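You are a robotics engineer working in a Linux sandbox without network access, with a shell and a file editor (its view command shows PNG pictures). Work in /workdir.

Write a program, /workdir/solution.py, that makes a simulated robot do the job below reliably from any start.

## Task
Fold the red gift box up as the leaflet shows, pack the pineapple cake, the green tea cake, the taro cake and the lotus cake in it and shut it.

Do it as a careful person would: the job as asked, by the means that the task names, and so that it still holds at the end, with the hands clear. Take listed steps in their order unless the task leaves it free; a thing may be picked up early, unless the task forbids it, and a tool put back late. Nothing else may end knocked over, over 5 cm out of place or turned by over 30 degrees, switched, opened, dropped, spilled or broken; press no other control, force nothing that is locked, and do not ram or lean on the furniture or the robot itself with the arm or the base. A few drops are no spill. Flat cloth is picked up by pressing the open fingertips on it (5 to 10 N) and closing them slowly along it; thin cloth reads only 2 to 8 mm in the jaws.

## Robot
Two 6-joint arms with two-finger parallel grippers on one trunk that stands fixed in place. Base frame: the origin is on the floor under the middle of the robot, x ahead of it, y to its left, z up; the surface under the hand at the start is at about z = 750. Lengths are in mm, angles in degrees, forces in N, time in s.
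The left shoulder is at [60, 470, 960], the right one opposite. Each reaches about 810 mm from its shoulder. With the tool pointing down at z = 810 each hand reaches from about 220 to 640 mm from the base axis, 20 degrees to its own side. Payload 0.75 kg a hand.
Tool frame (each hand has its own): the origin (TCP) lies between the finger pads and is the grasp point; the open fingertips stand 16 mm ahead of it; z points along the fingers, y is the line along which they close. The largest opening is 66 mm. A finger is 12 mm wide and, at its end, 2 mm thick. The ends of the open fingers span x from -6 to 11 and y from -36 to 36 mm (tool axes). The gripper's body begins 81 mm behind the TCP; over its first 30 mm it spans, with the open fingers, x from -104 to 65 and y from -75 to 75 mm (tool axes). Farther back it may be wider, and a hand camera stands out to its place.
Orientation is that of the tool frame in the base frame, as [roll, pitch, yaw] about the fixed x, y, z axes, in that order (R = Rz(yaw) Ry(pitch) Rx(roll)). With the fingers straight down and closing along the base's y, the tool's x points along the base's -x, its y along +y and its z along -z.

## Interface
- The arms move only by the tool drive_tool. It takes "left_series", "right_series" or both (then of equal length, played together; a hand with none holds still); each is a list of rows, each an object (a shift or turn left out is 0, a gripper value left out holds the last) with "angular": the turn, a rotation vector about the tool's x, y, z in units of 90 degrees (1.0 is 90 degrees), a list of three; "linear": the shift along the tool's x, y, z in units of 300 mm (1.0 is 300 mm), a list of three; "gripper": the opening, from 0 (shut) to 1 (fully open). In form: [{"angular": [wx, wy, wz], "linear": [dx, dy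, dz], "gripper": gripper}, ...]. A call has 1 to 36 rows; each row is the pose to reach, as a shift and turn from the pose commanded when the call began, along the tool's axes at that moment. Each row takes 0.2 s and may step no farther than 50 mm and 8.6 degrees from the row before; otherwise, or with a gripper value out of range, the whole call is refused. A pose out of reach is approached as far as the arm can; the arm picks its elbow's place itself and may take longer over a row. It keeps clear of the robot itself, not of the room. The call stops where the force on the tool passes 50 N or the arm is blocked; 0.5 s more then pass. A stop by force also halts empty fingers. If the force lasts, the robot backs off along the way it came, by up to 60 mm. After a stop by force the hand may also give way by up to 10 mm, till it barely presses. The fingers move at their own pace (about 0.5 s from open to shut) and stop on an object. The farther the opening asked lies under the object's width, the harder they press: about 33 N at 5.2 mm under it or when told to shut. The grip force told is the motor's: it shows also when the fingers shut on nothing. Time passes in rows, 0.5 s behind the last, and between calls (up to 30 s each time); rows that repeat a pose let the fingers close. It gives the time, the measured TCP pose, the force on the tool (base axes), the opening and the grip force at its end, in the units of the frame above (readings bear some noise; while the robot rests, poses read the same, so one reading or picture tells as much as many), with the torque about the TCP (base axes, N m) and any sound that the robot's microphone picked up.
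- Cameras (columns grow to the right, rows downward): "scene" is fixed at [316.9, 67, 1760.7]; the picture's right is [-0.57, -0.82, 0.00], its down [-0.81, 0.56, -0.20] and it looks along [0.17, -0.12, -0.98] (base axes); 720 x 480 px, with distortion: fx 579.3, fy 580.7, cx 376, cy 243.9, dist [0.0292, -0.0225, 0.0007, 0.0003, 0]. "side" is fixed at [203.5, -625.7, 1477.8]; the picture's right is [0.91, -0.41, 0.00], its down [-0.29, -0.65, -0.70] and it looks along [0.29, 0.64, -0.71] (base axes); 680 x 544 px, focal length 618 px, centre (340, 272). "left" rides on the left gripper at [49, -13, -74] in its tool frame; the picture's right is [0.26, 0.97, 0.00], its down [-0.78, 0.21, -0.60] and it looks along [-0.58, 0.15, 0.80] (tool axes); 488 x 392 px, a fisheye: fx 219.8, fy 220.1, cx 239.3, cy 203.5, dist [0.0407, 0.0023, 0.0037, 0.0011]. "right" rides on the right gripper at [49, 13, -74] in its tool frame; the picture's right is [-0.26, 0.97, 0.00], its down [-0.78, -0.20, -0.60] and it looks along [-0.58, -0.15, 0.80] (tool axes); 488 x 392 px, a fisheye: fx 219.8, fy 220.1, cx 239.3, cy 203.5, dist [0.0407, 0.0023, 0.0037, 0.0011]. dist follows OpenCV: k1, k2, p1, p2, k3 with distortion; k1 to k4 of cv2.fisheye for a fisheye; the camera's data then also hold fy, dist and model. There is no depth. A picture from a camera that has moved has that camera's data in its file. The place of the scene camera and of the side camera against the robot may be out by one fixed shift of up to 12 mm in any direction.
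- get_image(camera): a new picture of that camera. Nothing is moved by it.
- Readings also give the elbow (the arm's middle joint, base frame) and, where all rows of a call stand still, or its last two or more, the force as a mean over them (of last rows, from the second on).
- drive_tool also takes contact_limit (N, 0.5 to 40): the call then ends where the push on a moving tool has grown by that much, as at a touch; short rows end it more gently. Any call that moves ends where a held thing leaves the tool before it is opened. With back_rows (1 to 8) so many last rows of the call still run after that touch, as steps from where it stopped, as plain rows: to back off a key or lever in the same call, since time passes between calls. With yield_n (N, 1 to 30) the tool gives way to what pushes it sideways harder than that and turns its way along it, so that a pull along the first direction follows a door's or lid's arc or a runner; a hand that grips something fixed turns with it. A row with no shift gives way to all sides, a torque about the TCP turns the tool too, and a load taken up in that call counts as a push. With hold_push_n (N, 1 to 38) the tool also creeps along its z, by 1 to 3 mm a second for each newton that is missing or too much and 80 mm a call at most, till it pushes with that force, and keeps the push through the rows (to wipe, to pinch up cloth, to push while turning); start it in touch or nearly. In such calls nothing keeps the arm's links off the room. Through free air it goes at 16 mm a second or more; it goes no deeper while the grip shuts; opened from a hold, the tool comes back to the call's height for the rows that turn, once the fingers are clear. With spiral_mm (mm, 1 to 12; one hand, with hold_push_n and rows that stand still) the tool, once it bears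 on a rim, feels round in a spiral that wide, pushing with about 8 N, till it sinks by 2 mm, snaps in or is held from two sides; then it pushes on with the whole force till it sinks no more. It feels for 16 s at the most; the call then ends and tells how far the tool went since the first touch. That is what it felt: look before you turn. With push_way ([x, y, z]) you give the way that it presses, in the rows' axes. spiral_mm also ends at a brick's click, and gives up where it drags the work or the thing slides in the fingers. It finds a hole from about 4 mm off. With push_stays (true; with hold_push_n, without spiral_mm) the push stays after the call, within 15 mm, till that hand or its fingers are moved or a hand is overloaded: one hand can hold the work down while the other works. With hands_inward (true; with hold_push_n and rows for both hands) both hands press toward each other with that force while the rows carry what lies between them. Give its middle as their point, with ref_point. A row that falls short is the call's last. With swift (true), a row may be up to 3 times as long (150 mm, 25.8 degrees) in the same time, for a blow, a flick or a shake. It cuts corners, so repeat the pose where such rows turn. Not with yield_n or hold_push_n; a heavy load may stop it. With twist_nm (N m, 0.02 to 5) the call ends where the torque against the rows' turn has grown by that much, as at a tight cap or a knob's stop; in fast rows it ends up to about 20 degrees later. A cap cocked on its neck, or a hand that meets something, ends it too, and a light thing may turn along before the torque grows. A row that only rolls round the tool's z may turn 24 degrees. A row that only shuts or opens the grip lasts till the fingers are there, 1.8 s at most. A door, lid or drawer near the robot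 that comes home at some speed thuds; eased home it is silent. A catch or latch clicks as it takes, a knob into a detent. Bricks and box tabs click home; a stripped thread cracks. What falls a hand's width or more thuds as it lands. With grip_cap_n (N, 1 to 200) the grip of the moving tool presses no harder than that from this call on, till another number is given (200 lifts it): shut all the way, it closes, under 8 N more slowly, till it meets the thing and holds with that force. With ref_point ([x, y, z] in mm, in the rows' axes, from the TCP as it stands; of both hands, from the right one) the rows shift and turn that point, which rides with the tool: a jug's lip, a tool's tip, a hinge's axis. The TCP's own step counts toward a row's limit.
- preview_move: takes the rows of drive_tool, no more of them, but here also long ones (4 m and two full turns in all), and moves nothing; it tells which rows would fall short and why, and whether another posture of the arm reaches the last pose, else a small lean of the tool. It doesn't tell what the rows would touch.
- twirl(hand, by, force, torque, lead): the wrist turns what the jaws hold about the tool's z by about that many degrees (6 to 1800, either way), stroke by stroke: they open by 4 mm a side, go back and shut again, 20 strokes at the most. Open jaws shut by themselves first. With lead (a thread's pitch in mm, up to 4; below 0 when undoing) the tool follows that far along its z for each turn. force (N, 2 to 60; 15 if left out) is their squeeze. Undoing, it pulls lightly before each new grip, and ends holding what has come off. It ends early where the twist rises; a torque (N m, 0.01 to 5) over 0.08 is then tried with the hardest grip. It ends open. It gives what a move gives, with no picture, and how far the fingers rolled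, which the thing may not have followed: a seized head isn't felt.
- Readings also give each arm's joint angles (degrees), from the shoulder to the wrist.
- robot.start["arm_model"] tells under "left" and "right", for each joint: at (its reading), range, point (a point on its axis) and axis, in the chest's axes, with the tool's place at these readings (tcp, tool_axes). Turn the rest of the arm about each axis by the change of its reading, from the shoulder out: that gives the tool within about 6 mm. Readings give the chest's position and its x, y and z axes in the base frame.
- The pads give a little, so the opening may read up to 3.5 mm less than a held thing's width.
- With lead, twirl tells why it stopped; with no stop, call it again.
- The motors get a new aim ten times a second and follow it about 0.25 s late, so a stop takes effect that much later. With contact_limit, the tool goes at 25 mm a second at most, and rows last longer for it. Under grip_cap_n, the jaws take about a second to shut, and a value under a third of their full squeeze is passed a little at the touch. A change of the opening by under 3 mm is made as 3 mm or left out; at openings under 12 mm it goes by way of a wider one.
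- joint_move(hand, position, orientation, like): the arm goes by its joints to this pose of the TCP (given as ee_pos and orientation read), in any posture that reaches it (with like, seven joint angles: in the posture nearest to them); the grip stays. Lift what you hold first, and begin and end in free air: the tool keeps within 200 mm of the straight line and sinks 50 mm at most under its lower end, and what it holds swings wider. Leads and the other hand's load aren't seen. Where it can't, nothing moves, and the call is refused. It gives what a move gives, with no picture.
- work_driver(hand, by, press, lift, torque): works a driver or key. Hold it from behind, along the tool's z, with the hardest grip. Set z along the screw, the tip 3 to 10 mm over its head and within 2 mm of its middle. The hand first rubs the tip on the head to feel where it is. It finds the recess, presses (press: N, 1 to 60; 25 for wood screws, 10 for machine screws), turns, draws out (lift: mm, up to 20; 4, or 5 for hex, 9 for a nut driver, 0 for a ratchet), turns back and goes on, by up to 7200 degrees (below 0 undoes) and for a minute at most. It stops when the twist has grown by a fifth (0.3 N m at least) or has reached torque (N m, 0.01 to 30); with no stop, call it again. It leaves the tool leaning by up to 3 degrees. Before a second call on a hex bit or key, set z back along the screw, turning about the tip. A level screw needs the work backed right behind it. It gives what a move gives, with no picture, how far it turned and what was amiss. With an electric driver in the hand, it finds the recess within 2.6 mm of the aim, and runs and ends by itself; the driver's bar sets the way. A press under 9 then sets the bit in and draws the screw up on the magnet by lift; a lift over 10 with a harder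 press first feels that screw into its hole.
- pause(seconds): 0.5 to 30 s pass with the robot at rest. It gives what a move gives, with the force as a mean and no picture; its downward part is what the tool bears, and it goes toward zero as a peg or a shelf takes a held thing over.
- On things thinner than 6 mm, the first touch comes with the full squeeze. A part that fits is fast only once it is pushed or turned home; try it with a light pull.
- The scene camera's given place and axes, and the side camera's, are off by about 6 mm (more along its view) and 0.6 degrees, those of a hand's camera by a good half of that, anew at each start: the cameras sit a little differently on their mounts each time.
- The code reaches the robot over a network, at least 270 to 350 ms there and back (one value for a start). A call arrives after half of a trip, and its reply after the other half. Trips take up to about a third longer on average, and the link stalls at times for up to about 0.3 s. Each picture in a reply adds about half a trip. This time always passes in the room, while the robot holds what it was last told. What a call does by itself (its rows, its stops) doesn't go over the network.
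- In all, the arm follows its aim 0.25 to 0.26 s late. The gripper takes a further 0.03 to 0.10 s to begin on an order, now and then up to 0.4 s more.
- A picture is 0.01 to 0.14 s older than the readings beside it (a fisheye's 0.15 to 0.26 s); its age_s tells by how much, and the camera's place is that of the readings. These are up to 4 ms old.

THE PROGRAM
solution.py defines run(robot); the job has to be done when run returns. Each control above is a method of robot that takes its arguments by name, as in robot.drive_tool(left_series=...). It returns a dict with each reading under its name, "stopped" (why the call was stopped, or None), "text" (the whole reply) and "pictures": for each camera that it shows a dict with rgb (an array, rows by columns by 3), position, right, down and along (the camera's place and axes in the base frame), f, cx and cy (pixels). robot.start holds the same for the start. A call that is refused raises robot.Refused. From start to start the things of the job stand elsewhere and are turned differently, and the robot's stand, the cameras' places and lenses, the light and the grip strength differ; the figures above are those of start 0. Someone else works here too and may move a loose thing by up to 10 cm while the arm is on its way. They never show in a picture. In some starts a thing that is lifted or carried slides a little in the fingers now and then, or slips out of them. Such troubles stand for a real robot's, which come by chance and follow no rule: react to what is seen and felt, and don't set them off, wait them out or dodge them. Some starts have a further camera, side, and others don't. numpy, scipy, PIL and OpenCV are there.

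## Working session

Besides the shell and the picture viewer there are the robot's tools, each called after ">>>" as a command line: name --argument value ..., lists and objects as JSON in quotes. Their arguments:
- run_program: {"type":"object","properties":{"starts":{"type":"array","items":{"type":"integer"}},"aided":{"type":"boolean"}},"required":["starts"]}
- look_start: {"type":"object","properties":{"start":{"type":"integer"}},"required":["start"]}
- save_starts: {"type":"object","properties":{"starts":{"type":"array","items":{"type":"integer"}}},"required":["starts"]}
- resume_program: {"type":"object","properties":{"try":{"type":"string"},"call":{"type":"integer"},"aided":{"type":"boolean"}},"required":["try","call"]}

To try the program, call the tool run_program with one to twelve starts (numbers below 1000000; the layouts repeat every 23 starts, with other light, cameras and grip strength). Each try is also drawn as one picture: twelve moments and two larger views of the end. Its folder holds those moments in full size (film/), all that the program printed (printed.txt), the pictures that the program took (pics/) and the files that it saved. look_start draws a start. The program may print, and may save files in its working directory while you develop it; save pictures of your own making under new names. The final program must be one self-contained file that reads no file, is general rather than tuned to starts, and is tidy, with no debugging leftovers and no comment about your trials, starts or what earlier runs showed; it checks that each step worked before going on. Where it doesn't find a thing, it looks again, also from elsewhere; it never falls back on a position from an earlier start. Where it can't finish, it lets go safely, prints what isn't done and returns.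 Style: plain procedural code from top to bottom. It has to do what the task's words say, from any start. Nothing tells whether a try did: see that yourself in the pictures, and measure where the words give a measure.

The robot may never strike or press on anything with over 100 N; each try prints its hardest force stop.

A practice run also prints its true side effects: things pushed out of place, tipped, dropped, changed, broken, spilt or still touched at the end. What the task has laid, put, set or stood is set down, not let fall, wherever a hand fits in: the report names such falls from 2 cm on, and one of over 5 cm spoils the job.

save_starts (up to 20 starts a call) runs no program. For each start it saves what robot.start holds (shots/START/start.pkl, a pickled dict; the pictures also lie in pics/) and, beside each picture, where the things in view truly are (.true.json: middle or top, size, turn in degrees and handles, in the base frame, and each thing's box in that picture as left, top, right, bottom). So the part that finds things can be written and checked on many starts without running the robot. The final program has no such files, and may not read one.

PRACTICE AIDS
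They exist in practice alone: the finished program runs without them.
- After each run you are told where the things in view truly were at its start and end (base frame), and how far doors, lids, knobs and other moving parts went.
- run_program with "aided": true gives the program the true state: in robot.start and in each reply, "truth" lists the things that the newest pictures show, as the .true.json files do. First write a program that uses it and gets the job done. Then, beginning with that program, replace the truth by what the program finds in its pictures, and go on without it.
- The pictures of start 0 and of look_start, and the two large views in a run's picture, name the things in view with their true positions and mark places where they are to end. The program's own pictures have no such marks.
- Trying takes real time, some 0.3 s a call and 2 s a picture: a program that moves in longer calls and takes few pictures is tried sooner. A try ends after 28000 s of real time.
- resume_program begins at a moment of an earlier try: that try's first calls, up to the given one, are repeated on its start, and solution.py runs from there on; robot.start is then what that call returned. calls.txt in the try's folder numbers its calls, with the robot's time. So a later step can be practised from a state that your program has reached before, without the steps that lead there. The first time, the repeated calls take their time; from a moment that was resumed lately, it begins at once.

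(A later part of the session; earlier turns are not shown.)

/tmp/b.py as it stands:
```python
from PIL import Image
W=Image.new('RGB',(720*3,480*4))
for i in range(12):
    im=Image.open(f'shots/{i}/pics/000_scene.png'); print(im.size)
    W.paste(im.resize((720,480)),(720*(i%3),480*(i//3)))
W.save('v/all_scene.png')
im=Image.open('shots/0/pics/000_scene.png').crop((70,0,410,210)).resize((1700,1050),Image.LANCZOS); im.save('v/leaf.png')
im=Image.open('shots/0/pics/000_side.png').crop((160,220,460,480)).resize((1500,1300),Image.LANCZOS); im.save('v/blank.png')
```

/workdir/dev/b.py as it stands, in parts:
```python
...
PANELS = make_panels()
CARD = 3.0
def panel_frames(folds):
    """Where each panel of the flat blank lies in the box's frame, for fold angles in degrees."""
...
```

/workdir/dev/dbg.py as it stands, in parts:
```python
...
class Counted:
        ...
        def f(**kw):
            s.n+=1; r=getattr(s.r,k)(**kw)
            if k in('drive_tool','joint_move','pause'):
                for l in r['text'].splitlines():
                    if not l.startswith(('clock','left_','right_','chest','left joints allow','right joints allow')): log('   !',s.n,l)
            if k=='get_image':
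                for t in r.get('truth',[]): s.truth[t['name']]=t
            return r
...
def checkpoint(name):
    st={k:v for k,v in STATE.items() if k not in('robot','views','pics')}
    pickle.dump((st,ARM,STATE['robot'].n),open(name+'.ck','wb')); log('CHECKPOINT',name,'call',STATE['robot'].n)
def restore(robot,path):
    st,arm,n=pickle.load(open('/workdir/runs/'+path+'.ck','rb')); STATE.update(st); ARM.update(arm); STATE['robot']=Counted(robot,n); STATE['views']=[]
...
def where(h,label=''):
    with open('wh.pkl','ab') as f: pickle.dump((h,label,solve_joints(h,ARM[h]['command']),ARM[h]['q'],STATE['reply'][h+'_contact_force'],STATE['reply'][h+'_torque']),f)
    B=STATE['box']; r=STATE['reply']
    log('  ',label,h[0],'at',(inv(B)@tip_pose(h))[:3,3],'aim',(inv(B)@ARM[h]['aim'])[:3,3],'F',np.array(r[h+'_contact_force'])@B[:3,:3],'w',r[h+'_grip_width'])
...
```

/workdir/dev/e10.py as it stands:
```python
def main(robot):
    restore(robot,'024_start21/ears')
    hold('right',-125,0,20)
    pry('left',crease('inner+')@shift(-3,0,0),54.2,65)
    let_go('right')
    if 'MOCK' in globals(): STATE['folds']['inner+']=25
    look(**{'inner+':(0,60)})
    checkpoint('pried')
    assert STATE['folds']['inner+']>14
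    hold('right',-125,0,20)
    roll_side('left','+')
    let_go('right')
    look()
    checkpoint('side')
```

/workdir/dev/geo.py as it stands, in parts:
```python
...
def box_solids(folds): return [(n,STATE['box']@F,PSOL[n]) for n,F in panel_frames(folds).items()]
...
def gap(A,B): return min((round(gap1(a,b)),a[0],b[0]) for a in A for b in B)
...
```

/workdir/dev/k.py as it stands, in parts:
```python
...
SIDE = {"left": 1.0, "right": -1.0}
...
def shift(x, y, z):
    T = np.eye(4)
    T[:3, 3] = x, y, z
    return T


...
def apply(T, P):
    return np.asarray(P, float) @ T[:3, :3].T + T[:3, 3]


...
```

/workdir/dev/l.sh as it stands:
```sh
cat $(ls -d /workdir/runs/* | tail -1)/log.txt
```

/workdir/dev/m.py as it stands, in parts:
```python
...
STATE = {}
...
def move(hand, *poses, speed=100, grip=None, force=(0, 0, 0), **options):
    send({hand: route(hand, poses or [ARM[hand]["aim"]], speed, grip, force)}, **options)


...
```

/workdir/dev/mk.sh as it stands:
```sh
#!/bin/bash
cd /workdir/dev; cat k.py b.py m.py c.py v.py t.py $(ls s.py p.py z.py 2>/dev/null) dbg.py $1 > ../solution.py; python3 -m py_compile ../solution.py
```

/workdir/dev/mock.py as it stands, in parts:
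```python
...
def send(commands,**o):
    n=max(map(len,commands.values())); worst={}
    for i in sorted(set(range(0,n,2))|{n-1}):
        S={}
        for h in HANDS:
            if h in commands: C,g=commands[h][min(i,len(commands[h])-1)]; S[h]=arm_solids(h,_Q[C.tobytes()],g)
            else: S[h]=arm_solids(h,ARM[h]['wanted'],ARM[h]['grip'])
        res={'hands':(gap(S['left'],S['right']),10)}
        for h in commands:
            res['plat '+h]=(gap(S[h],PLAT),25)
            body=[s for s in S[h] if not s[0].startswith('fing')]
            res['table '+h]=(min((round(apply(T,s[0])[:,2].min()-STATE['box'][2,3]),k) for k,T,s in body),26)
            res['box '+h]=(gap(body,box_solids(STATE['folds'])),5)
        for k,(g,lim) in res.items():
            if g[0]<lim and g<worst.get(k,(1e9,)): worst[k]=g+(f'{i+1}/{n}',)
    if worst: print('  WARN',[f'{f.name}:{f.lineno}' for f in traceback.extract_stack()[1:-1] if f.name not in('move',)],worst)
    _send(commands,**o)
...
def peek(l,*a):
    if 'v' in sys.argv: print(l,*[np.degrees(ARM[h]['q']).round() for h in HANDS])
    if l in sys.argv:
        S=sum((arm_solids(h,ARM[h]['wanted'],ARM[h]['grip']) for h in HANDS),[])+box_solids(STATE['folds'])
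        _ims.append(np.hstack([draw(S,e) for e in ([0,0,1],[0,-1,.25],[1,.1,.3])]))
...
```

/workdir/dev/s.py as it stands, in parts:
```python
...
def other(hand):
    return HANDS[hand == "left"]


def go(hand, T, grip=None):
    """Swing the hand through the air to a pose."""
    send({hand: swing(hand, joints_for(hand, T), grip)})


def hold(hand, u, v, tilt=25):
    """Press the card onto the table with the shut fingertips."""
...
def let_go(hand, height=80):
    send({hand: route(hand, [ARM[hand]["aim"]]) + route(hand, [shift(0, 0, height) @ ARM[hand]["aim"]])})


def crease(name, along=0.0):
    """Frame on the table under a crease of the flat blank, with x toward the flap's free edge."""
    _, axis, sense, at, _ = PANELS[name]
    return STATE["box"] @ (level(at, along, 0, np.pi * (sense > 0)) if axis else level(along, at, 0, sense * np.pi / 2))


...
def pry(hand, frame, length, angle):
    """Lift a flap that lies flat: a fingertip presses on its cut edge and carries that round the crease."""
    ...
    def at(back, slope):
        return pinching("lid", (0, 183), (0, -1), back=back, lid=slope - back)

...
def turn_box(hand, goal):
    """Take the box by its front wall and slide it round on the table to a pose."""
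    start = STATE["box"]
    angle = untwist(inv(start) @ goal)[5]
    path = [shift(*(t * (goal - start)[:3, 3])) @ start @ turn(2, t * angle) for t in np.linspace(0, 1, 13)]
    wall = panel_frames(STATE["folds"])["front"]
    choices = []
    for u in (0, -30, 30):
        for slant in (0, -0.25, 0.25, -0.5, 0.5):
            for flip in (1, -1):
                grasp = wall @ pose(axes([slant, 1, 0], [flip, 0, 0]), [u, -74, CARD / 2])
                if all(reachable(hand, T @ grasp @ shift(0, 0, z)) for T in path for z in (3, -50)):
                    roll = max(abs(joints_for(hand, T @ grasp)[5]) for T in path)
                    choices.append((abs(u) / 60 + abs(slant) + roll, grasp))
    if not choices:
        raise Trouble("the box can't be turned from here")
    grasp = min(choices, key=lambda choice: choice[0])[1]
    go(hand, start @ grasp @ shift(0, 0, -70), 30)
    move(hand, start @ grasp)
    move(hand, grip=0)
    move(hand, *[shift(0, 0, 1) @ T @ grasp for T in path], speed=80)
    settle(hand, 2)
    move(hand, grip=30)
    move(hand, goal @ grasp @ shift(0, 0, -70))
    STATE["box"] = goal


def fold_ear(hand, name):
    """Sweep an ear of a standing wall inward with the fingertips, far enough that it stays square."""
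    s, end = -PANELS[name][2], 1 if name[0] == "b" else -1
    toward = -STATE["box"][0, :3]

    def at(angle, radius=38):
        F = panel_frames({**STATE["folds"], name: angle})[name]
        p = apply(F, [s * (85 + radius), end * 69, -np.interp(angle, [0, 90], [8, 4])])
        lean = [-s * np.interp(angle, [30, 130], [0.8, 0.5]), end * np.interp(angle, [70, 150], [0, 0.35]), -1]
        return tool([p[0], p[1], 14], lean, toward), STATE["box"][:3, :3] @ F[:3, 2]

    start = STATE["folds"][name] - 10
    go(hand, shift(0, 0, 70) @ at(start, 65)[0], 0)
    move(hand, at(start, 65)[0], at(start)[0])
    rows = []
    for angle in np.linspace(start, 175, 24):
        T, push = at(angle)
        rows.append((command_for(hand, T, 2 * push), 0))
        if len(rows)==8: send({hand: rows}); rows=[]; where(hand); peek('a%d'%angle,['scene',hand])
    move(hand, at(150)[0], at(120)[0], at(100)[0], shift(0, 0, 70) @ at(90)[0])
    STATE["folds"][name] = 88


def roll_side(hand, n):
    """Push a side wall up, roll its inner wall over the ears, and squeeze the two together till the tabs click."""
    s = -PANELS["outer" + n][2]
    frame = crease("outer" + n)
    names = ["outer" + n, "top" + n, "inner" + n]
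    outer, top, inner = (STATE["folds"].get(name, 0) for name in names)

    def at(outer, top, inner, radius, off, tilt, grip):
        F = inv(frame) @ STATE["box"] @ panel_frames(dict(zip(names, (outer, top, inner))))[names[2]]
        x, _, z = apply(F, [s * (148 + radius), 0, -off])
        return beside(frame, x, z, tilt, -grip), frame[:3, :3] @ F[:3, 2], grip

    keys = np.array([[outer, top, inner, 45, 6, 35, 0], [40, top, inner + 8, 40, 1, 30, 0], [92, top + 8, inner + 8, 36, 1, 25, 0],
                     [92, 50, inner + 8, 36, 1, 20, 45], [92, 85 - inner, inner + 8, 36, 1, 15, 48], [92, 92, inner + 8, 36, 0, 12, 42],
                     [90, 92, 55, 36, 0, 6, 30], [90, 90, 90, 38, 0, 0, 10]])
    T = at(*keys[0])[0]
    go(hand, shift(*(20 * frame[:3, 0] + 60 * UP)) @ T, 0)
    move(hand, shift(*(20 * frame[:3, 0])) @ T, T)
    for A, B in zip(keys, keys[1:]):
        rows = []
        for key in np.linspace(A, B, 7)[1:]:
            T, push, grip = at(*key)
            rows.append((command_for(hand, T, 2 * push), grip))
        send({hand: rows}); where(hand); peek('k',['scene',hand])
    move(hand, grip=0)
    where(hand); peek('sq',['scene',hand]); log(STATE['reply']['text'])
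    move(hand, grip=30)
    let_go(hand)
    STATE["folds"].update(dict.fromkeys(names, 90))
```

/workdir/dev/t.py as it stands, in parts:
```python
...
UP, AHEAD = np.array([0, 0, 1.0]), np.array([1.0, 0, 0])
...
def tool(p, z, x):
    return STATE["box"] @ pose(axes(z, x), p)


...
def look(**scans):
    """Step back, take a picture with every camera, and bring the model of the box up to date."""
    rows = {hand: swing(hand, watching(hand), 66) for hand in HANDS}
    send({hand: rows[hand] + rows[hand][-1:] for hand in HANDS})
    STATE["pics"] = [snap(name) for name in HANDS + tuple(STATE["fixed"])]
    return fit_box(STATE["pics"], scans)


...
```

```bash
cd /workdir/dev; python3 - <<'E'
s=open('s.py').read()
a=s.index("    keys = np.array([[outer"); b=s.index("    T = at(*keys[0])")
s=s[:a]+'''    keys = np.array([[outer, top, inner, 45, 6, 35, 0], [40, 10, inner + 12, 40, 2, 28, 25], [90, 12, inner + 18, 38, 2, 20, 58],
                     [92, 15, 75, 38, 2, 15, 52], [92, 20, 110, 38, 1, 10, 40], [92, 50, 110, 38, 0, 6, 26], [90, 85, 90, 38, 0, 3, 16]])
'''+s[b:]
open('s.py','w').write(s)
s=open('mock.py').read()
s=s.replace("        for k,(g,lim) in res.items():","            if any(f.name in('look','go') for f in traceback.extract_stack()): res['fing '+h]=(gap(S[h],box_solids(STATE['folds'])),10)\n        for k,(g,lim) in res.items():")
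open('mock.py','w').write(s)
E
./mk.sh e10.py; python3 mock.py; sed -n 270,282p ../runs/025_start21/calls.txt | cut -c1-200
cat > e11.py <<'E'
def main(robot):
    restore(robot,'025_start21/pried')
    hold('right',-32,0,25)
    roll_side('left','+')
    let_go('right')
    look()
    checkpoint('side')
E
sed -i "s/; log(STATE\['reply'\]\['text'\])//" s.py; ./mk.sh e11.py; python3 mock.py
```

```text
mock ok
270 471.4 s drive_tool
271 475.0 s drive_tool
272 477.6 s drive_tool
273 477.9 s get_image
274 479.7 s drive_tool
275 482.3 s drive_tool
276 485.5 s drive_tool
277 486.9 s drive_tool
278 487.2 s get_image
279 487.7 s get_image
280 488.1 s get_image
281 488.6 s get_image
282 492.3 s drive_tool
mock ok
```

>>> resume_program --try "025_start21" --call 281 --aided true

```text
start 21: the program ran to its end; ended at 525 s after 27 calls; force stops 0; side effects: gift box is still touched; gift box right inner is still touched; picture: runs/026_start21/film.png
truly, at the start (base frame, mm): red gift box middle [356.0, 37.0, 748.0], turned -89.0 degrees; pineapple cake middle [311.0, 292.0, 757.0], turned -75.0 degrees; red gift box inside top [360.0, 37.0, 749.0], turned -89.0 degrees; green tea cake middle [508.0, 267.0, 757.0], turned 103.0 degrees; taro cake middle [426.0, -216.0, 757.0], turned -149.0 degrees; lotus cake middle [440.0, -312.0, 757.0], turned -125.0 degrees; red gift box right inner wall middle [360.0, -137.0, 748.0], turned to 0.0 degrees (shut 90.0, open 0.0); red gift box right wall top middle [359.0, -108.0, 748.0], turned to 0.0 degrees (shut 90.0, open 0.0); red gift box right outer wall middle [359.0, -78.0, 748.0], turned to -0.0 degrees (shut 90.0, open 0.0); red gift box right front ear middle [280.0, -73.0, 748.0], turned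 to -0.0 degrees (shut 90.0, open 0.0); red gift box right back ear middle [438.0, -70.0, 748.0], turned to 0.0 degrees (shut 90.0, open 0.0); red gift box front wall middle [276.0, 35.0, 748.0], turned to 0.0 degrees (shut 90.0, open 0.0); red gift box left front ear middle [275.0, 144.0, 748.0], turned to -0.0 degrees (shut 90.0, open 0.0); red gift box left outer wall middle [354.0, 152.0, 748.0], turned to -0.0 degrees (shut 90.0, open 0.0); red gift box left wall top middle [353.0, 182.0, 748.0], turned to 0.0 degrees (shut 90.0, open 0.0); red gift box left inner wall middle [353.0, 211.0, 748.0], turned to 0.0 degrees (shut 90.0, open 0.0)
truly, at the end (base frame, mm): red gift box middle [386.0, 2.0, 748.0], turned 96.0 degrees; pineapple cake middle [311.0, 292.0, 757.0], turned -75.0 degrees; red gift box inside top [382.0, 2.0, 749.0], turned 96.0 degrees; green tea cake middle [508.0, 267.0, 757.0], turned 103.0 degrees; taro cake middle [432.0, -225.0, 757.0], turned -160.0 degrees; lotus cake middle [440.0, -312.0, 757.0], turned -125.0 degrees; red gift box right inner wall middle [375.0, 110.0, 816.0], turned to 67.8 degrees (shut 90.0, open 0.0); red gift box left front ear middle [434.0, -79.0, 779.0], turned to 87.8 degrees (shut 90.0, open 0.0); red gift box left back ear middle [351.0, -86.0, 781.0], turned to 90.6 degrees (shut 90.0, open 0.0); red gift box front wall middle [448.0, 8.0, 773.0], turned to 71.3 degrees (shut 90.0, open 0.0); red gift box right wall top middle [374.0, 125.0, 793.0], turned to 9.9 degrees (shut 90.0, open 0.0); red gift box left outer wall middle [398.0, -112.0, 748.0], turned to 0.9 degrees (shut 90.0, open 0.0); red gift box back wall middle [321.0, -4.0, 772.0], turned to 64.6 degrees (shut 90.0, open 0.0); red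 gift box right front ear middle [417.0, 91.0, 779.0], turned to 89.4 degrees (shut 90.0, open 0.0); red gift box right outer wall middle [376.0, 107.0, 769.0], turned to 51.7 degrees (shut 90.0, open 0.0); red gift box right back ear middle [334.0, 83.0, 781.0], turned to 89.6 degrees (shut 90.0, open 0.0)
truly, parts that move: red gift box right inner wall turns from 90 (shut) to 0 (open) degrees: 0 at the start, 0 to 119.2 on the way, 67.8 at the end; red gift box right wall top turns from 90 (shut) to 0 (open) degrees: 0 at the start, 0 to 22.9 on the way, 9.9 at the end; red gift box right outer wall turns from 90 (shut) to 0 (open) degrees: -0 at the start, -0 to 90 on the way, 51.7 at the end; red gift box right front ear turns from 90 (shut) to 0 (open) degrees: -0 at the start, -0 to 89.7 on the way, 89.4 at the end; red gift box right back ear turns from 90 (shut) to 0 (open) degrees: 0 at the start, 0 to 89.6 on the way, 89.6 at the end; red gift box front wall turns from 90 (shut) to 0 (open) degrees: 0 at the start, 0 to 71.3 on the way, 71.3 at the end; red gift box left front ear turns from 90 (shut) to 0 (open) degrees: -0 at the start, -0 to 93.2 on the way, 87.8 at the end; red gift box left outer wall turns from 90 (shut) to 0 (open) degrees: -0 at the start, -0 to 4.2 on the way, 0.9 at the end
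EXC
```

```bash
cd /workdir; dev/l.sh
```

```text
    l at [146.    0.8  75.8] aim [147.3   0.   74.9] F [4.8 4.8 1.7] w 25.0
#0 k: back=64 bear+=75 bear-=91 fear+=74 fear-=89 front=70 inner+=50 outer+=35 top+=11 | box 393 -4 748 95 t0
    l at [82.8  1.  73.9] aim [83.6  0.  73.9] F [4.2 3.7 1.8] w 58.3
#1 k: back=64 bear+=86 bear-=91 fear+=87 fear-=89 front=70 inner+=55 outer+=84 top+=13 | box 393 -4 748 95 t0
    l at [72.4  1.  56.4] aim [71.6  0.  56.4] F [2.4 3.9 2.3] w 52.6
#2 k: back=64 bear+=88 bear-=91 fear+=88 fear-=89 front=70 inner+=80 outer+=86 top+=14 | box 393 -4 748 95 t0
    l at [71.6  0.3 36.2] aim [73.8  0.  33.8] F [3.1 3.7 4.5] w 39.1
#3 k: back=64 bear+=89 bear-=91 fear+=89 fear-=89 front=70 inner+=114 outer+=89 top+=11 | box 393 -4 748 95 t0
    l at [73.2  0.3 34.2] aim [80.9  0.  21.7] F [ 3.   5.4 14.2] w 31.9
#4 k: back=64 bear+=89 bear-=91 fear+=90 fear-=89 front=70 inner+=118 outer+=90 top+=15 | box 393 -4 748 95 t0
    l at [74.   0.2 33.3] aim [84.7  0.  17. ] F [ 0.6  3.4 18. ] w 30.5
#5 k: back=64 bear+=89 bear-=91 fear+=89 fear-=89 front=71 inner+=114 outer+=90 top+=23 | box 393 -4 748 95 t0
    l at [74.   0.1 33.3] aim [84.7  0.  17. ] F [ 3.1  3.6 18.3] w 30.5
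#6 sq: back=64 bear+=89 bear-=91 fear+=90 fear-=89 front=71 inner+=113 outer+=90 top+=23 | box 393 -4 748 95 t0
   ! 308 stopped in row 7 (left hand): the held thing left the tool; the commanded pose is now the measured one
Traceback (most recent call last):
  File "solution.py", line 955, in run
    try: main(robot)
         ~~~~^^^^^^^
  File "solution.py", line 967, in main
    roll_side('left','+')
    ~~~~~~~~~^^^^^^^^^^^^
  File "solution.py", line 906, in roll_side
    let_go(hand)
    ~~~~~~^^^^^^
  File "solution.py", line 737, in let_go
    send({hand: route(hand, [ARM[hand]["aim"]]) + route(hand, [shift(0, 0, height) @ ARM[hand]["aim"]])})
    ~~~~^^^^^^^^^^^^^^^^^^^^^^^^^^^^^^^^^^^^^^^^^^^^^^^^^^^^^^^^^^^^^^^^^^^^^^^^^^^^^^^^^^^^^^^^^^^^^^^^^
  File "solution.py", line 348, in send
    raise Trouble("a move was stopped: %s" % reply["stopped"])
<run_path>.Trouble: a move was stopped: stopped in row 7 (left hand): the held thing left the tool; the commanded pose is now the measured one
```

```bash
cd /workdir/dev
sed -i 's/np.linspace(start, 175, 24)/np.linspace(start, 158, 24)/; s/if len(rows)==8: send({hand: rows}); rows=\[\]; where(hand); peek(.a%d.%angle,\[.scene.,hand\])/if len(rows)==24: send({hand: rows}); rows=[]; where(hand); peek("a",["scene",hand])/; s/move(hand, at(150)\[0\], at(120)/move(hand, at(140)[0], at(120)/' s.py
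sed -i "s/^    move(hand, grip=30)\n    let_go/XX/" s.py
python3 - <<'E'
s=open('s.py').read()
s=s.replace("    move(hand, grip=30)\n    let_go(hand)","    move(hand, grip=45)\n    let_go(hand)")
open('s.py','w').write(s)
E
cat > e11.py <<'E'
def main(robot):
    restore(robot,'024_start21/N')
    for h,n,s in (('left','+',1),('right','-',-1)):
        hold(other(h),-125*s,0,20)
        fold_ear(h,'fear'+n); fold_ear(h,'bear'+n)
        let_go(other(h))
        look(**{'fear'+n:(40,120),'bear'+n:(40,120)},front=(50,100),back=(50,100))
    checkpoint('ears')
    hold('right',-32,0,25)
    pry('left',crease('inner+')@shift(-3,0,0),54.2,65)
    peek('p',['scene'])
    let_go('left',40); peek('p',['scene'])
    let_go('right'); peek('p',['scene'])
    if 'MOCK' in globals(): STATE['folds']['inner+']=25
    look(**{'inner+':(0,60)})
    checkpoint('pried')
    assert STATE['folds']['inner+']>14
    hold('right',-32,0,25)
    roll_side('left','+')
    let_go('right')
    look()
    checkpoint('side')
E
./mk.sh e11.py; python3 mock.py
```

```text
  WARN ['main:968', 'fold_ear:869', 'go:724'] {'fing left': (8, 'fing-1', 'wing+', '5/6')}
  WARN ['main:968', 'fold_ear:869', 'go:724'] {'fing right': (3, 'fing+1', 'wing-', '6/6')}
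mock ok
```

>>> resume_program --try "024_start21" --call 194 --aided true

```text
start 21: the program ran to its end; ended at 522 s after 98 calls; force stops 0; side effects: none; picture: runs/027_start21/film.png
truly, at the start (base frame, mm): red gift box middle [356.0, 37.0, 748.0], turned -89.0 degrees; pineapple cake middle [311.0, 292.0, 757.0], turned -75.0 degrees; red gift box inside top [360.0, 37.0, 749.0], turned -89.0 degrees; green tea cake middle [508.0, 267.0, 757.0], turned 103.0 degrees; taro cake middle [426.0, -216.0, 757.0], turned -149.0 degrees; lotus cake middle [440.0, -312.0, 757.0], turned -125.0 degrees; red gift box right inner wall middle [360.0, -137.0, 748.0], turned to 0.0 degrees (shut 90.0, open 0.0); red gift box right wall top middle [359.0, -108.0, 748.0], turned to 0.0 degrees (shut 90.0, open 0.0); red gift box right outer wall middle [359.0, -78.0, 748.0], turned to -0.0 degrees (shut 90.0, open 0.0); red gift box right front ear middle [280.0, -73.0, 748.0], turned to -0.0 degrees (shut 90.0, open 0.0); red gift box right back ear middle [438.0, -70.0, 748.0], turned to 0.0 degrees (shut 90.0, open 0.0); red gift box front wall middle [276.0, 35.0, 748.0], turned to 0.0 degrees (shut 90.0, open 0.0); red gift box left front ear middle [275.0, 144.0, 748.0], turned to -0.0 degrees (shut 90.0, open 0.0); red gift box left outer wall middle [354.0, 152.0, 748.0], turned to -0.0 degrees (shut 90.0, open 0.0); red gift box left wall top middle [353.0, 182.0, 748.0], turned to 0.0 degrees (shut 90.0, open 0.0); red gift box left inner wall middle [353.0, 211.0, 748.0], turned to 0.0 degrees (shut 90.0, open 0.0)
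truly, at the end (base frame, mm): red gift box middle [408.0, -1.0, 748.0], turned 91.0 degrees; pineapple cake middle [311.0, 292.0, 757.0], turned -75.0 degrees; red gift box inside top [404.0, -1.0, 749.0], turned 91.0 degrees; green tea cake middle [508.0, 267.0, 757.0], turned 103.0 degrees; taro cake middle [431.0, -226.0, 757.0], turned -161.0 degrees; lotus cake middle [440.0, -312.0, 757.0], turned -125.0 degrees; red gift box right inner wall middle [406.0, 109.0, 816.0], turned to 68.1 degrees (shut 90.0, open 0.0); red gift box right wall top middle [406.0, 122.0, 792.0], turned to 5.7 degrees (shut 90.0, open 0.0); red gift box left lid wing middle [282.0, -100.0, 813.0], turned to 1.0 degrees (shut 90.0, open 0.0); red gift box left back ear middle [366.0, -87.0, 781.0], turned to 89.2 degrees (shut 90.0, open 0.0); red gift box right back ear middle [362.0, 84.0, 781.0], turned to 87.1 degrees (shut 90.0, open 0.0); red gift box right lid wing middle [278.0, 93.0, 813.0], turned to 1.1 degrees (shut 90.0, open 0.0); red gift box right outer wall middle [406.0, 104.0, 769.0], turned to 51.7 degrees (shut 90.0, open 0.0); red gift box left inner wall middle [412.0, -175.0, 748.0], turned to 0.2 degrees (shut 90.0, open 0.0); red gift box left front ear middle [445.0, -86.0, 776.0], turned to 86.3 degrees (shut 90.0, open 0.0); red gift box right front ear middle [441.0, 87.0, 776.0], turned to 85.6 degrees (shut 90.0, open 0.0)
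truly, parts that move: red gift box right inner wall turns from 90 (shut) to 0 (open) degrees: 0 at the start, 0 to 123.7 on the way, 68.1 at the end; red gift box right wall top turns from 90 (shut) to 0 (open) degrees: 0 at the start, 0 to 17.5 on the way, 5.7 at the end; red gift box right outer wall turns from 90 (shut) to 0 (open) degrees: -0 at the start, -0 to 91.3 on the way, 51.7 at the end; red gift box right front ear turns from 90 (shut) to 0 (open) degrees: -0 at the start, -38 to 159.8 on the way, 85.6 at the end; red gift box right back ear turns from 90 (shut) to 0 (open) degrees: 0 at the start, -33.4 to 172 on the way, 87.1 at the end; red gift box front wall turns from 90 (shut) to 0 (open) degrees: 0 at the start, 0 to 89.5 on the way, 80.8 at the end; red gift box left front ear turns from 90 (shut) to 0 (open) degrees: -0 at the start, -38 to 161.8 on the way, 86.3 at the end; red gift box left outer wall turns from 90 (shut) to 0 (open) degrees: -0 at the start, -0 to 0.2 on the way, 0.2 at the end
```

```bash
cd /workdir; dev/l.sh
```

```text
    l at [ 51.6 -37.4  16.8] aim [ 51.8 -34.9  14. ] F [4.5 4.  1.9] w 0.0
#0 a: back=79 bear-=-32 fear+=160 fear-=-38 front=80 | box 399 2 748 90 t0
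    l at [51.3 40.8 15.4] aim [51.8 38.7 14. ] F [-2.  -4.4 -2.4] w 0.0
#1 a: back=79 bear+=172 bear-=-32 fear+=86 fear-=-38 | box 402 1 748 89 t0
look 0.77 (0s) box [401.9  -3.4 746.4] 88.6 moved [-1.9 -2.  -0.9] back=79 bear+=93 bear-=-32 fear+=91 fear-=-38 front=82 lid=-43
#2 look: bear+=94 bear-=-32 fear+=86 | box 401 0 748 89 t0
    r at [-53.  -38.7  14.3] aim [-51.8 -37.1  14. ] F [-4.3  4.7  2.5] w 0.0
#3 a: back=77 bear+=94 fear+=86 fear-=162 front=81 | box 401 0 748 89 t0
    r at [-51.8  38.1  15.1] aim [-51.8  37.9  14. ] F [-0.2 -2.  -0.5] w 0.0
#4 a: back=61 bear+=94 bear-=172 fear+=86 fear-=86 | box 409 3 748 92 t0
look 0.79 (0s) box [409.5  -0.8 746.4] 91.5 moved [ 2.8 -7.6  2.9] back=61 bear+=98 bear-=98 fear+=89 fear-=87 front=82 lid=-43 tuck=-4
#5 look: bear+=94 bear-=94 fear+=86 fear-=86 | box 409 3 748 92 t0
CHECKPOINT ears call 238
    l at [164.7   1.4  10.5] aim [165.3   0.   11. ] F [12.3  3.  -3.2] w 66.0
    l at [130.9   1.7  58.7] aim [136.   -0.   57.1] F [7.2 2.9 8.3] w 66.0
#6 top: back=61 bear+=94 bear-=92 fear+=86 fear-=86 front=81 inner+=65 top+=6 | box 408 0 748 92 t0
#7 p: back=61 bear+=94 bear-=92 fear+=86 fear-=86 front=81 inner+=31 | box 408 0 748 92 t0
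#8 p: back=61 bear+=94 bear-=92 fear+=86 fear-=86 front=81 inner+=31 | box 408 0 748 92 t0
#9 p: back=61 bear+=94 bear-=92 fear+=86 fear-=86 front=81 inner+=31 | box 408 0 748 92 t0
look 0.79 (0s) box [409.3  -3.5 746.4] 90.9 moved [-2.7  0.3 -0.6] back=61 bear+=101 bear-=96 fear+=90 fear-=88 front=82 inner+=31 lid=-44 tuck=-6
#10 look: bear+=94 bear-=92 fear+=86 fear-=86 inner+=31 | box 408 0 748 92 t0
CHECKPOINT pried call 258
    l at [145.1  -1.2  75.2] aim [145.5  -0.   74.9] F [4.2 3.8 1.7] w 25.2
#11 k: back=61 bear+=94 bear-=90 fear+=86 fear-=86 front=81 inner+=56 outer+=34 top+=9 | box 409 0 748 91 t0
    l at [82.9 -0.7 73.1] aim [82.6  0.  72.5] F [5.4 3.9 1.2] w 57.6
#12 k: back=61 bear+=94 bear-=90 fear+=88 fear-=86 front=81 inner+=60 outer+=83 top+=10 | box 409 0 748 91 t0
    l at [71.3 -0.8 56.6] aim [71.6 -0.  56.4] F [5.2 4.5 2.6] w 51.6
#13 k: back=61 bear+=94 bear-=90 fear+=89 fear-=86 front=81 inner+=81 outer+=86 top+=12 | box 409 0 748 91 t0
    l at [69.2 -1.3 41.9] aim [73.8 -0.  33.8] F [2.1 4.  8.9] w 40.8
#14 k: back=62 bear+=96 bear-=90 fear+=90 fear-=86 front=81 inner+=108 outer+=90 top+=6 | box 409 0 748 91 t0
    l at [73.4 -1.7 38.6] aim [80.9  0.  21.7] F [ 6.   7.8 19.5] w 31.2
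#15 k: back=62 bear+=90 bear-=89 fear+=90 fear-=86 front=81 inner+=122 outer+=90 top+=6 | box 409 0 748 91 t0
    l at [74.8 -1.9 37.8] aim [84.7 -0.  17. ] F [ 6.   8.9 21.3] w 28.3
#16 k: back=63 bear+=90 bear-=89 fear+=90 fear-=86 front=81 inner+=117 outer+=90 top+=16 | box 409 0 748 91 t0
    l at [74.9 -1.9 37.7] aim [84.7 -0.  17. ] F [10.5  9.8 22.5] w 28.3
#17 sq: back=63 bear+=90 bear-=89 fear+=90 fear-=86 front=81 inner+=117 outer+=90 top+=16 | box 409 0 748 91 t0
look 0.75 (0s) box [409.   -4.1 746.4] 90.7 moved [-0.6  0.2 -0.2] back=64 bear+=96 bear-=94 fear+=91 fear-=88 front=82 inner+=90 lid=-44 outer+=95 top+=90 tuck=-3
#18 look: bear+=87 bear-=89 fear+=86 fear-=86 inner+=68 outer+=52 top+=6 | box 408 -1 748 91 t0
CHECKPOINT side call 292
```

```bash
cd /workdir/dev; python3 - <<'E'
s=open('s.py').read()
s=s.replace("go(hand, shift(0, 0, 70) @ at(start, 65)[0], 0)","go(hand, at(start, 65)[0] @ shift(0, 0, -90), 0)")
s=s.replace("np.linspace(start, 158, 24)","np.linspace(start, 152, 24)")
open('s.py','w').write(s)
s=open('e11.py').read()
s=s.replace("; peek('p',['scene'])","").replace("    peek('p',['scene'])\n","")
open('e11.py','w').write(s)
E
./mk.sh e11.py; python3 mock.py
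```

```text
mock ok
```

>>> resume_program --try "024_start21" --call 194 --aided true

```text
start 21: the program ran to its end; ended at 525 s after 98 calls; force stops 0; side effects: none; picture: runs/028_start21/film.png
truly, at the start (base frame, mm): red gift box middle [356.0, 37.0, 748.0], turned -89.0 degrees; pineapple cake middle [311.0, 292.0, 757.0], turned -75.0 degrees; red gift box inside top [360.0, 37.0, 749.0], turned -89.0 degrees; green tea cake middle [508.0, 267.0, 757.0], turned 103.0 degrees; taro cake middle [426.0, -216.0, 757.0], turned -149.0 degrees; lotus cake middle [440.0, -312.0, 757.0], turned -125.0 degrees; red gift box right inner wall middle [360.0, -137.0, 748.0], turned to 0.0 degrees (shut 90.0, open 0.0); red gift box right wall top middle [359.0, -108.0, 748.0], turned to 0.0 degrees (shut 90.0, open 0.0); red gift box right outer wall middle [359.0, -78.0, 748.0], turned to -0.0 degrees (shut 90.0, open 0.0); red gift box right front ear middle [280.0, -73.0, 748.0], turned to -0.0 degrees (shut 90.0, open 0.0); red gift box right back ear middle [438.0, -70.0, 748.0], turned to 0.0 degrees (shut 90.0, open 0.0); red gift box front wall middle [276.0, 35.0, 748.0], turned to 0.0 degrees (shut 90.0, open 0.0); red gift box left front ear middle [275.0, 144.0, 748.0], turned to -0.0 degrees (shut 90.0, open 0.0); red gift box left outer wall middle [354.0, 152.0, 748.0], turned to -0.0 degrees (shut 90.0, open 0.0); red gift box left wall top middle [353.0, 182.0, 748.0], turned to 0.0 degrees (shut 90.0, open 0.0); red gift box left inner wall middle [353.0, 211.0, 748.0], turned to 0.0 degrees (shut 90.0, open 0.0)
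truly, at the end (base frame, mm): red gift box middle [410.0, -2.0, 748.0], turned 89.0 degrees; pineapple cake middle [311.0, 292.0, 757.0], turned -75.0 degrees; red gift box inside top [406.0, -2.0, 749.0], turned 89.0 degrees; green tea cake middle [508.0, 267.0, 757.0], turned 103.0 degrees; taro cake middle [432.0, -226.0, 757.0], turned -162.0 degrees; lotus cake middle [440.0, -312.0, 757.0], turned -125.0 degrees; red gift box right inner wall middle [411.0, 107.0, 816.0], turned to 72.1 degrees (shut 90.0, open 0.0); red gift box right wall top middle [411.0, 121.0, 792.0], turned to 3.1 degrees (shut 90.0, open 0.0); red gift box left lid wing middle [281.0, -97.0, 814.0], turned to 1.0 degrees (shut 90.0, open 0.0); red gift box right lid wing middle [283.0, 95.0, 814.0], turned to 1.0 degrees (shut 90.0, open 0.0); red gift box left back ear middle [365.0, -87.0, 781.0], turned to 89.6 degrees (shut 90.0, open 0.0); red gift box right back ear middle [367.0, 84.0, 781.0], turned to 87.1 degrees (shut 90.0, open 0.0); red gift box right outer wall middle [411.0, 102.0, 769.0], turned to 52.0 degrees (shut 90.0, open 0.0); red gift box left inner wall middle [408.0, -176.0, 748.0], turned to 0.2 degrees (shut 90.0, open 0.0); red gift box left front ear middle [444.0, -90.0, 776.0], turned to 83.5 degrees (shut 90.0, open 0.0); red gift box left wall top middle [408.0, -147.0, 748.0], turned to 0.6 degrees (shut 90.0, open 0.0)
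truly, parts that move: red gift box right inner wall turns from 90 (shut) to 0 (open) degrees: 0 at the start, 0 to 125.9 on the way, 72.1 at the end; red gift box right wall top turns from 90 (shut) to 0 (open) degrees: 0 at the start, -5.2 to 14.2 on the way, 3.1 at the end; red gift box right outer wall turns from 90 (shut) to 0 (open) degrees: -0 at the start, -0 to 91.9 on the way, 52 at the end; red gift box right front ear turns from 90 (shut) to 0 (open) degrees: -0 at the start, -38 to 154.5 on the way, 82.5 at the end; red gift box right back ear turns from 90 (shut) to 0 (open) degrees: 0 at the start, -31.3 to 172 on the way, 87.1 at the end; red gift box front wall turns from 90 (shut) to 0 (open) degrees: 0 at the start, 0 to 87.5 on the way, 81.1 at the end; red gift box left front ear turns from 90 (shut) to 0 (open) degrees: -0 at the start, -38 to 156.3 on the way, 83.5 at the end; red gift box left outer wall turns from 90 (shut) to 0 (open) degrees: -0 at the start, -0 to 0.1 on the way, 0.1 at the end
```

```bash
cd /workdir; dev/l.sh
```

```text
    l at [ 53.  -34.2  16.9] aim [ 54.  -31.5  14. ] F [4.3 3.5 2.3] w 0.0
#0 a: back=79 bear-=-32 fear+=154 fear-=-38 front=80 | box 399 2 748 90 t0
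    l at [52.5 36.4 15.2] aim [54.  35.4 14. ] F [4.3 3.5 1. ] w 0.0
#1 a: back=79 bear+=172 bear-=-32 fear+=82 fear-=-38 | box 405 0 748 88 t0
look 0.76 (0s) box [405.5  -4.2 746.4] 87.5 moved [-2.7 -5.6 -2. ] back=79 bear+=94 bear-=-32 fear+=88 fear-=-38 front=82 lid=-43
#2 look: bear+=94 bear-=-32 fear+=82 | box 405 -1 748 88 t0
    r at [-53.5 -35.2  15.3] aim [-54.  -33.7  14. ] F [-4.3  4.4  2.7] w 0.0
#3 a: back=77 bear+=94 fear+=82 fear-=156 front=81 | box 404 -1 748 88 t0
    r at [-51.3  38.4  14. ] aim [-54.   34.7  14. ] F [-3.6  2.9  1.8] w 0.0
#4 a: back=64 bear+=94 bear-=172 fear+=82 fear-=84 | box 411 1 748 91 t0
look 0.79 (0s) box [411.5  -1.6 746.4] 90.0 moved [ 2.9 -5.9  2.4] back=62 bear+=101 bear-=97 fear+=88 fear-=85 front=83 lid=-44 tuck=-3
#5 look: bear+=94 bear-=93 fear+=82 fear-=84 | box 411 2 748 91 t0
CHECKPOINT ears call 238
    l at [165.7   0.5   9.7] aim [165.3   0.   11. ] F [ 9.5 -1.8 -3.7] w 66.0
    l at [132.4   1.   59.1] aim [136.    0.   57.1] F [7.1 2.  5.9] w 66.0
#6 top: back=62 bear+=94 bear-=91 fear+=82 fear-=84 front=81 inner+=60 top+=10 | box 410 0 748 90 t0
look 0.79 (0s) box [410.1  -4.3 746.4] 89.2 moved [-2.7  1.4 -0.7] back=62 bear+=99 bear-=94 fear+=87 fear-=84 front=83 inner+=29 lid=-43 tuck=-3
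#7 look: bear+=94 bear-=91 fear+=82 fear-=84 inner+=28 | box 409 -1 748 90 t0
CHECKPOINT pried call 258
    l at [145.7  -0.2  75.3] aim [147.    0.   74.9] F [ 3.4  3.6 -0.1] w 25.2
#8 k: back=62 bear+=94 bear-=90 fear+=82 fear-=84 front=81 inner+=51 outer+=35 top+=11 | box 410 -2 748 90 t0
    l at [82.6  0.  75.4] aim [83.4  0.  73.6] F [3.8 3.5 1.6] w 57.6
#9 k: back=62 bear+=94 bear-=90 fear+=88 fear-=84 front=81 inner+=56 outer+=83 top+=12 | box 410 -2 748 90 t0
    l at [71.6  0.1 55.9] aim [71.6  0.  56.4] F [3.2 4.3 2. ] w 51.8
#10 k: back=62 bear+=94 bear-=90 fear+=88 fear-=84 front=81 inner+=81 outer+=85 top+=14 | box 410 -2 748 90 t0
    l at [69.2 -0.1 45. ] aim [73.8  0.  33.8] F [ 4.6  7.6 13.3] w 43.2
#11 k: back=63 bear+=96 bear-=90 fear+=89 fear-=84 front=81 inner+=108 outer+=88 top+=3 | box 410 -2 748 90 t0
    l at [67.9 -0.  44. ] aim [80.9  0.  21.7] F [ 4.9  9.  22.1] w 41.3
#12 k: back=63 bear+=97 bear-=90 fear+=90 fear-=84 front=81 inner+=117 outer+=90 top+=-5 | box 410 -2 748 90 t0
    l at [70.3 -0.4 42.9] aim [84.7  0.  17. ] F [ 6.4  9.8 24.2] w 38.4
#13 k: back=63 bear+=89 bear-=90 fear+=89 fear-=84 front=81 inner+=123 outer+=89 top+=-5 | box 410 -2 748 90 t0
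    l at [73.  -0.4 42.1] aim [84.7  0.  17. ] F [ 9.3 10.6 26.8] w 29.8
#14 sq: back=63 bear+=90 bear-=90 fear+=91 fear-=84 front=81 inner+=124 outer+=90 top+=3 | box 410 -2 748 89 t0
look 0.75 (0s) box [410.6  -5.8 746.4] 88.7 moved [-1.6 -0.5 -0.5] back=64 bear+=96 bear-=93 fear+=85 fear-=85 front=82 inner+=90 lid=-44 outer+=93 top+=90 tuck=-3
#15 look: bear+=87 bear-=90 fear-=84 inner+=72 outer+=52 top+=3 | box 410 -2 748 89 t0
CHECKPOINT side call 292
```

```bash
cd /workdir/dev; cat >> s.py <<'E'


def square_wall(hand, name):
    """Nudge the front or back wall upright from behind, near the end that lies toward the hand."""
    s, end = np.sign(STATE["box"][1, 0]) * SIDE[hand], PANELS[name][2]

    def at(angle, u=74):
        p = apply(panel_frames({name: angle})[name], [s * u, end * 80, -6])
        return tool(p, [-s * 0.9, -end * 0.3, -1], -STATE["box"][0, :3])

    start = STATE["folds"][name] - 15
    go(hand, at(start, 100) @ shift(0, 0, -80), 0)
    move(hand, at(start, 100), at(start))
    move(hand, at(91), speed=25, force=-3 * end * STATE["box"][:3, 1]); where(hand); peek('sq',['scene',hand])
    move(hand, at(start), at(start, 100), at(start, 100) @ shift(0, 0, -80))
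E
cat > e11.py <<'E'
def main(robot):
    restore(robot,'028_start21/pried')
    hold('left',32,0,25)
    square_wall('right','front'); square_wall('right','back')
    let_go('left')
    look(front=(50,100),back=(50,100))
    checkpoint('square')
    hold('right',-32,0,25)
    roll_side('left','+')
    let_go('right')
    look()
    checkpoint('side')
E
./mk.sh e11.py; python3 mock.py
```

```text
  WARN ['main:982', 'square_wall:920'] {'box right': (-4, 'fish', 'wing-', '8/8')}
  WARN ['main:982', 'square_wall:921'] {'box right': (-2, 'fish', 'wing-', '1/5')}
  WARN ['main:982', 'square_wall:922'] {'box right': (-3, 'fish', 'wing-', '1/9')}
mock ok
```

```bash
cd /workdir/dev; sed -i 's/\[-s \* 0.9, -end \* 0.3, -1\]/[-s * 1.3, -end * 0.2, -1]/' s.py; ./mk.sh e11.py; python3 mock.py
```

```text
  WARN ['main:982', 'square_wall:920'] {'table right': (20, 'bar', '8/8')}
  WARN ['main:982', 'square_wall:921'] {'table right': (22, 'bar', '1/3')}
  WARN ['main:982', 'square_wall:922'] {'table right': (20, 'bar', '1/8')}
  WARN ['main:982', 'square_wall:920'] {'table right': (13, 'bar', '8/8'), 'box right': (3, 'fish', 'wing-', '8/8')}
  WARN ['main:982', 'square_wall:921'] {'table right': (15, 'bar', '1/5')}
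  WARN ['main:982', 'square_wall:922'] {'table right': (14, 'bar', '1/9')}
mock ok
```

>>> resume_program --try "028_start21" --call 258 --aided true

```text
start 21: the program ran to its end; ended at 562 s after 54 calls; force stops 0; side effects: none; picture: runs/029_start21/film.png
truly, at the start (base frame, mm): red gift box middle [356.0, 37.0, 748.0], turned -89.0 degrees; pineapple cake middle [311.0, 292.0, 757.0], turned -75.0 degrees; red gift box inside top [360.0, 37.0, 749.0], turned -89.0 degrees; green tea cake middle [508.0, 267.0, 757.0], turned 103.0 degrees; taro cake middle [426.0, -216.0, 757.0], turned -149.0 degrees; lotus cake middle [440.0, -312.0, 757.0], turned -125.0 degrees; red gift box right inner wall middle [360.0, -137.0, 748.0], turned to 0.0 degrees (shut 90.0, open 0.0); red gift box right wall top middle [359.0, -108.0, 748.0], turned to 0.0 degrees (shut 90.0, open 0.0); red gift box right outer wall middle [359.0, -78.0, 748.0], turned to -0.0 degrees (shut 90.0, open 0.0); red gift box right front ear middle [280.0, -73.0, 748.0], turned to -0.0 degrees (shut 90.0, open 0.0); red gift box right back ear middle [438.0, -70.0, 748.0], turned to 0.0 degrees (shut 90.0, open 0.0); red gift box front wall middle [276.0, 35.0, 748.0], turned to 0.0 degrees (shut 90.0, open 0.0); red gift box left front ear middle [275.0, 144.0, 748.0], turned to -0.0 degrees (shut 90.0, open 0.0); red gift box left outer wall middle [354.0, 152.0, 748.0], turned to -0.0 degrees (shut 90.0, open 0.0); red gift box left wall top middle [353.0, 182.0, 748.0], turned to 0.0 degrees (shut 90.0, open 0.0); red gift box left inner wall middle [353.0, 211.0, 748.0], turned to 0.0 degrees (shut 90.0, open 0.0)
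truly, at the end (base frame, mm): red gift box middle [413.0, 0.0, 748.0], turned 91.0 degrees; pineapple cake middle [311.0, 292.0, 757.0], turned -75.0 degrees; red gift box inside top [409.0, 0.0, 749.0], turned 91.0 degrees; green tea cake middle [508.0, 267.0, 757.0], turned 103.0 degrees; taro cake middle [431.0, -226.0, 757.0], turned -162.0 degrees; lotus cake middle [440.0, -312.0, 757.0], turned -125.0 degrees; red gift box right inner wall middle [412.0, 110.0, 816.0], turned to 67.7 degrees (shut 90.0, open 0.0); red gift box right wall top middle [412.0, 123.0, 792.0], turned to 7.4 degrees (shut 90.0, open 0.0); red gift box left lid wing middle [288.0, -97.0, 814.0], turned to 0.3 degrees (shut 90.0, open 0.0); red gift box right lid wing middle [286.0, 95.0, 814.0], turned to 1.0 degrees (shut 90.0, open 0.0); red gift box right back ear middle [370.0, 86.0, 780.0], turned to 87.2 degrees (shut 90.0, open 0.0); red gift box left back ear middle [371.0, -86.0, 780.0], turned to 88.1 degrees (shut 90.0, open 0.0); red gift box right outer wall middle [412.0, 105.0, 769.0], turned to 51.4 degrees (shut 90.0, open 0.0); red gift box left inner wall middle [415.0, -174.0, 748.0], turned to 0.2 degrees (shut 90.0, open 0.0); red gift box right front ear middle [445.0, 88.0, 775.0], turned to 82.9 degrees (shut 90.0, open 0.0); red gift box left front ear middle [447.0, -87.0, 775.0], turned to 83.5 degrees (shut 90.0, open 0.0)
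truly, parts that move: red gift box right inner wall turns from 90 (shut) to 0 (open) degrees: 0 at the start, 0 to 120.2 on the way, 67.7 at the end; red gift box right wall top turns from 90 (shut) to 0 (open) degrees: 0 at the start, 0 to 20 on the way, 7.4 at the end; red gift box right outer wall turns from 90 (shut) to 0 (open) degrees: -0 at the start, -0 to 90.5 on the way, 51.4 at the end; red gift box right front ear turns from 90 (shut) to 0 (open) degrees: -0 at the start, -38 to 154.5 on the way, 82.9 at the end; red gift box right back ear turns from 90 (shut) to 0 (open) degrees: 0 at the start, -31.3 to 172 on the way, 87.2 at the end; red gift box front wall turns from 90 (shut) to 0 (open) degrees: 0 at the start, 0 to 92.6 on the way, 85.5 at the end; red gift box left front ear turns from 90 (shut) to 0 (open) degrees: -0 at the start, -38 to 156.3 on the way, 83.5 at the end; red gift box left outer wall turns from 90 (shut) to 0 (open) degrees: -0 at the start, -0 to 0.1 on the way, 0 at the end
```

```bash
cd /workdir; dev/l.sh
```

```text
    r at [-75.1 -59.5  22.5] aim [-74.  -61.   27.6] F [  3.9 -10.6  -8.1] w 0.0
#0 sq: back=62 bear+=88 bear-=91 fear+=82 fear-=84 front=93 | box 408 -2 748 89 t0
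    r at [-81.3  66.3  14.8] aim [-74.   61.   27.6] F [ -4.    5.6 -12. ] w 0.0
#1 sq: back=68 bear+=88 bear-=91 fear+=82 fear-=84 front=88 | box 412 0 748 91 t0
look 0.78 (0s) box [413.4  -3.1 746.4] 89.9 moved [ 1.2 -3.3  0.7] back=65 bear+=98 bear-=96 fear+=86 fear-=85 front=90 inner+=29 lid=-47
#2 look: bear+=88 bear-=91 fear+=82 fear-=84 inner+=28 | box 413 0 748 91 t0
CHECKPOINT square call 278
    l at [147.   -1.5  75.1] aim [146.8   0.   74.9] F [ 3.8  2.  -0.2] w 25.2
#3 k: back=65 bear+=88 bear-=88 fear+=82 fear-=84 front=88 inner+=51 outer+=34 top+=11 | box 413 0 748 90 t0
    l at [83.9 -0.5 74.9] aim [83.3  0.  73.5] F [3.5 4.  1.9] w 57.6
#4 k: back=65 bear+=88 bear-=88 fear+=88 fear-=84 front=86 inner+=56 outer+=82 top+=12 | box 413 0 748 90 t0
    l at [71.  -0.7 56.6] aim [71.6  0.  56.4] F [4.4 5.  1.7] w 51.8
#5 k: back=65 bear+=88 bear-=88 fear+=89 fear-=84 front=86 inner+=80 outer+=86 top+=14 | box 413 0 748 90 t0
    l at [70.5 -1.1 40.3] aim [73.8  0.  33.8] F [1.7 4.6 7.5] w 40.3
#6 k: back=65 bear+=93 bear-=88 fear+=89 fear-=84 front=86 inner+=109 outer+=89 top+=10 | box 413 0 748 90 t0
    l at [73.4 -1.2 37.3] aim [80.9  0.  21.7] F [ 3.3  4.6 18.2] w 30.5
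#7 k: back=66 bear+=90 bear-=88 fear+=90 fear-=84 front=86 inner+=119 outer+=90 top+=11 | box 413 0 748 90 t0
    l at [74.2 -1.6 36.8] aim [84.7  0.  17. ] F [ 2.2  5.7 19.4] w 28.8
#8 k: back=66 bear+=89 bear-=88 fear+=90 fear-=84 front=86 inner+=116 outer+=90 top+=18 | box 413 0 748 90 t0
    l at [74.3 -1.7 36.6] aim [84.7  0.  17. ] F [ 8.6  9.3 20.9] w 28.8
#9 sq: back=66 bear+=89 bear-=88 fear+=90 fear-=84 front=86 inner+=114 outer+=90 top+=20 | box 413 0 748 90 t0
look 0.75 (0s) box [413.9  -3.5 746.4] 89.8 moved [-0.3 -0.5 -0.1] back=66 bear+=96 bear-=93 fear+=85 fear-=85 front=87 inner+=90 lid=-47 outer+=68 top+=91 tuck=-4
#10 look: bear+=87 bear-=88 fear+=83 fear-=84 inner+=68 outer+=51 top+=7 | box 413 0 748 91 t0
CHECKPOINT side call 312
```

```bash
cd /workdir/dev; python3 - <<'E'
s=open('s.py').read()
s=s[:s.index("def square_wall")]+'''def square_wall(hand, ear):
    """Draw the front or back wall upright by one of its ears."""
    wall, s = PANELS[ear][0], -PANELS[ear][2]
    end = PANELS[wall][2]

    def at(angle):
        return tool(apply(panel_frames({wall: angle, ear: 90})[ear], [s * 120, end * 76, CARD / 2]), [-0.2 * s, 0, -1], -STATE["box"][0, :3])

    start = STATE["folds"][wall]
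    go(hand, at(start) @ shift(0, 0, -60), 30)
    move(hand, at(start))
    move(hand, grip=0)
    move(hand, at(start / 2 + 45), at(91), speed=25, force=-3 * end * STATE["box"][:3, 1] - 3 * UP); where(hand); peek('sq',['scene',hand])
    move(hand, grip=30)
    move(hand, at(90) @ shift(0, 0, -65))
'''
open('s.py','w').write(s)
E
cat > e11.py <<'E'
def main(robot):
    restore(robot,'024_start21/N')
    for h,n,s in (('right','-',-1),('left','+',1)):
        hold(other(h),-32*s,0,25)
        fold_ear(h,'fear'+n); fold_ear(h,'bear'+n)
        let_go(other(h))
        look(**{'fear'+n:(40,120),'bear'+n:(40,120)},front=(50,100),back=(50,100))
    checkpoint('ears')
    hold('right',-32,0,25)
    square_wall('left','fear+'); square_wall('left','bear+')
    pry('left',crease('inner+')@shift(-3,0,0),54.2,65)
    let_go('left',40)
    let_go('right')
    if 'MOCK' in globals(): STATE['folds']['inner+']=25
    look(**{'inner+':(0,60)})
    checkpoint('pried')
    assert STATE['folds']['inner+']>14
    hold('right',-32,0,25)
    roll_side('left','+')
    let_go('right')
    look()
    checkpoint('side')
E
./mk.sh e11.py; python3 mock.py
```

```text
mock ok
```

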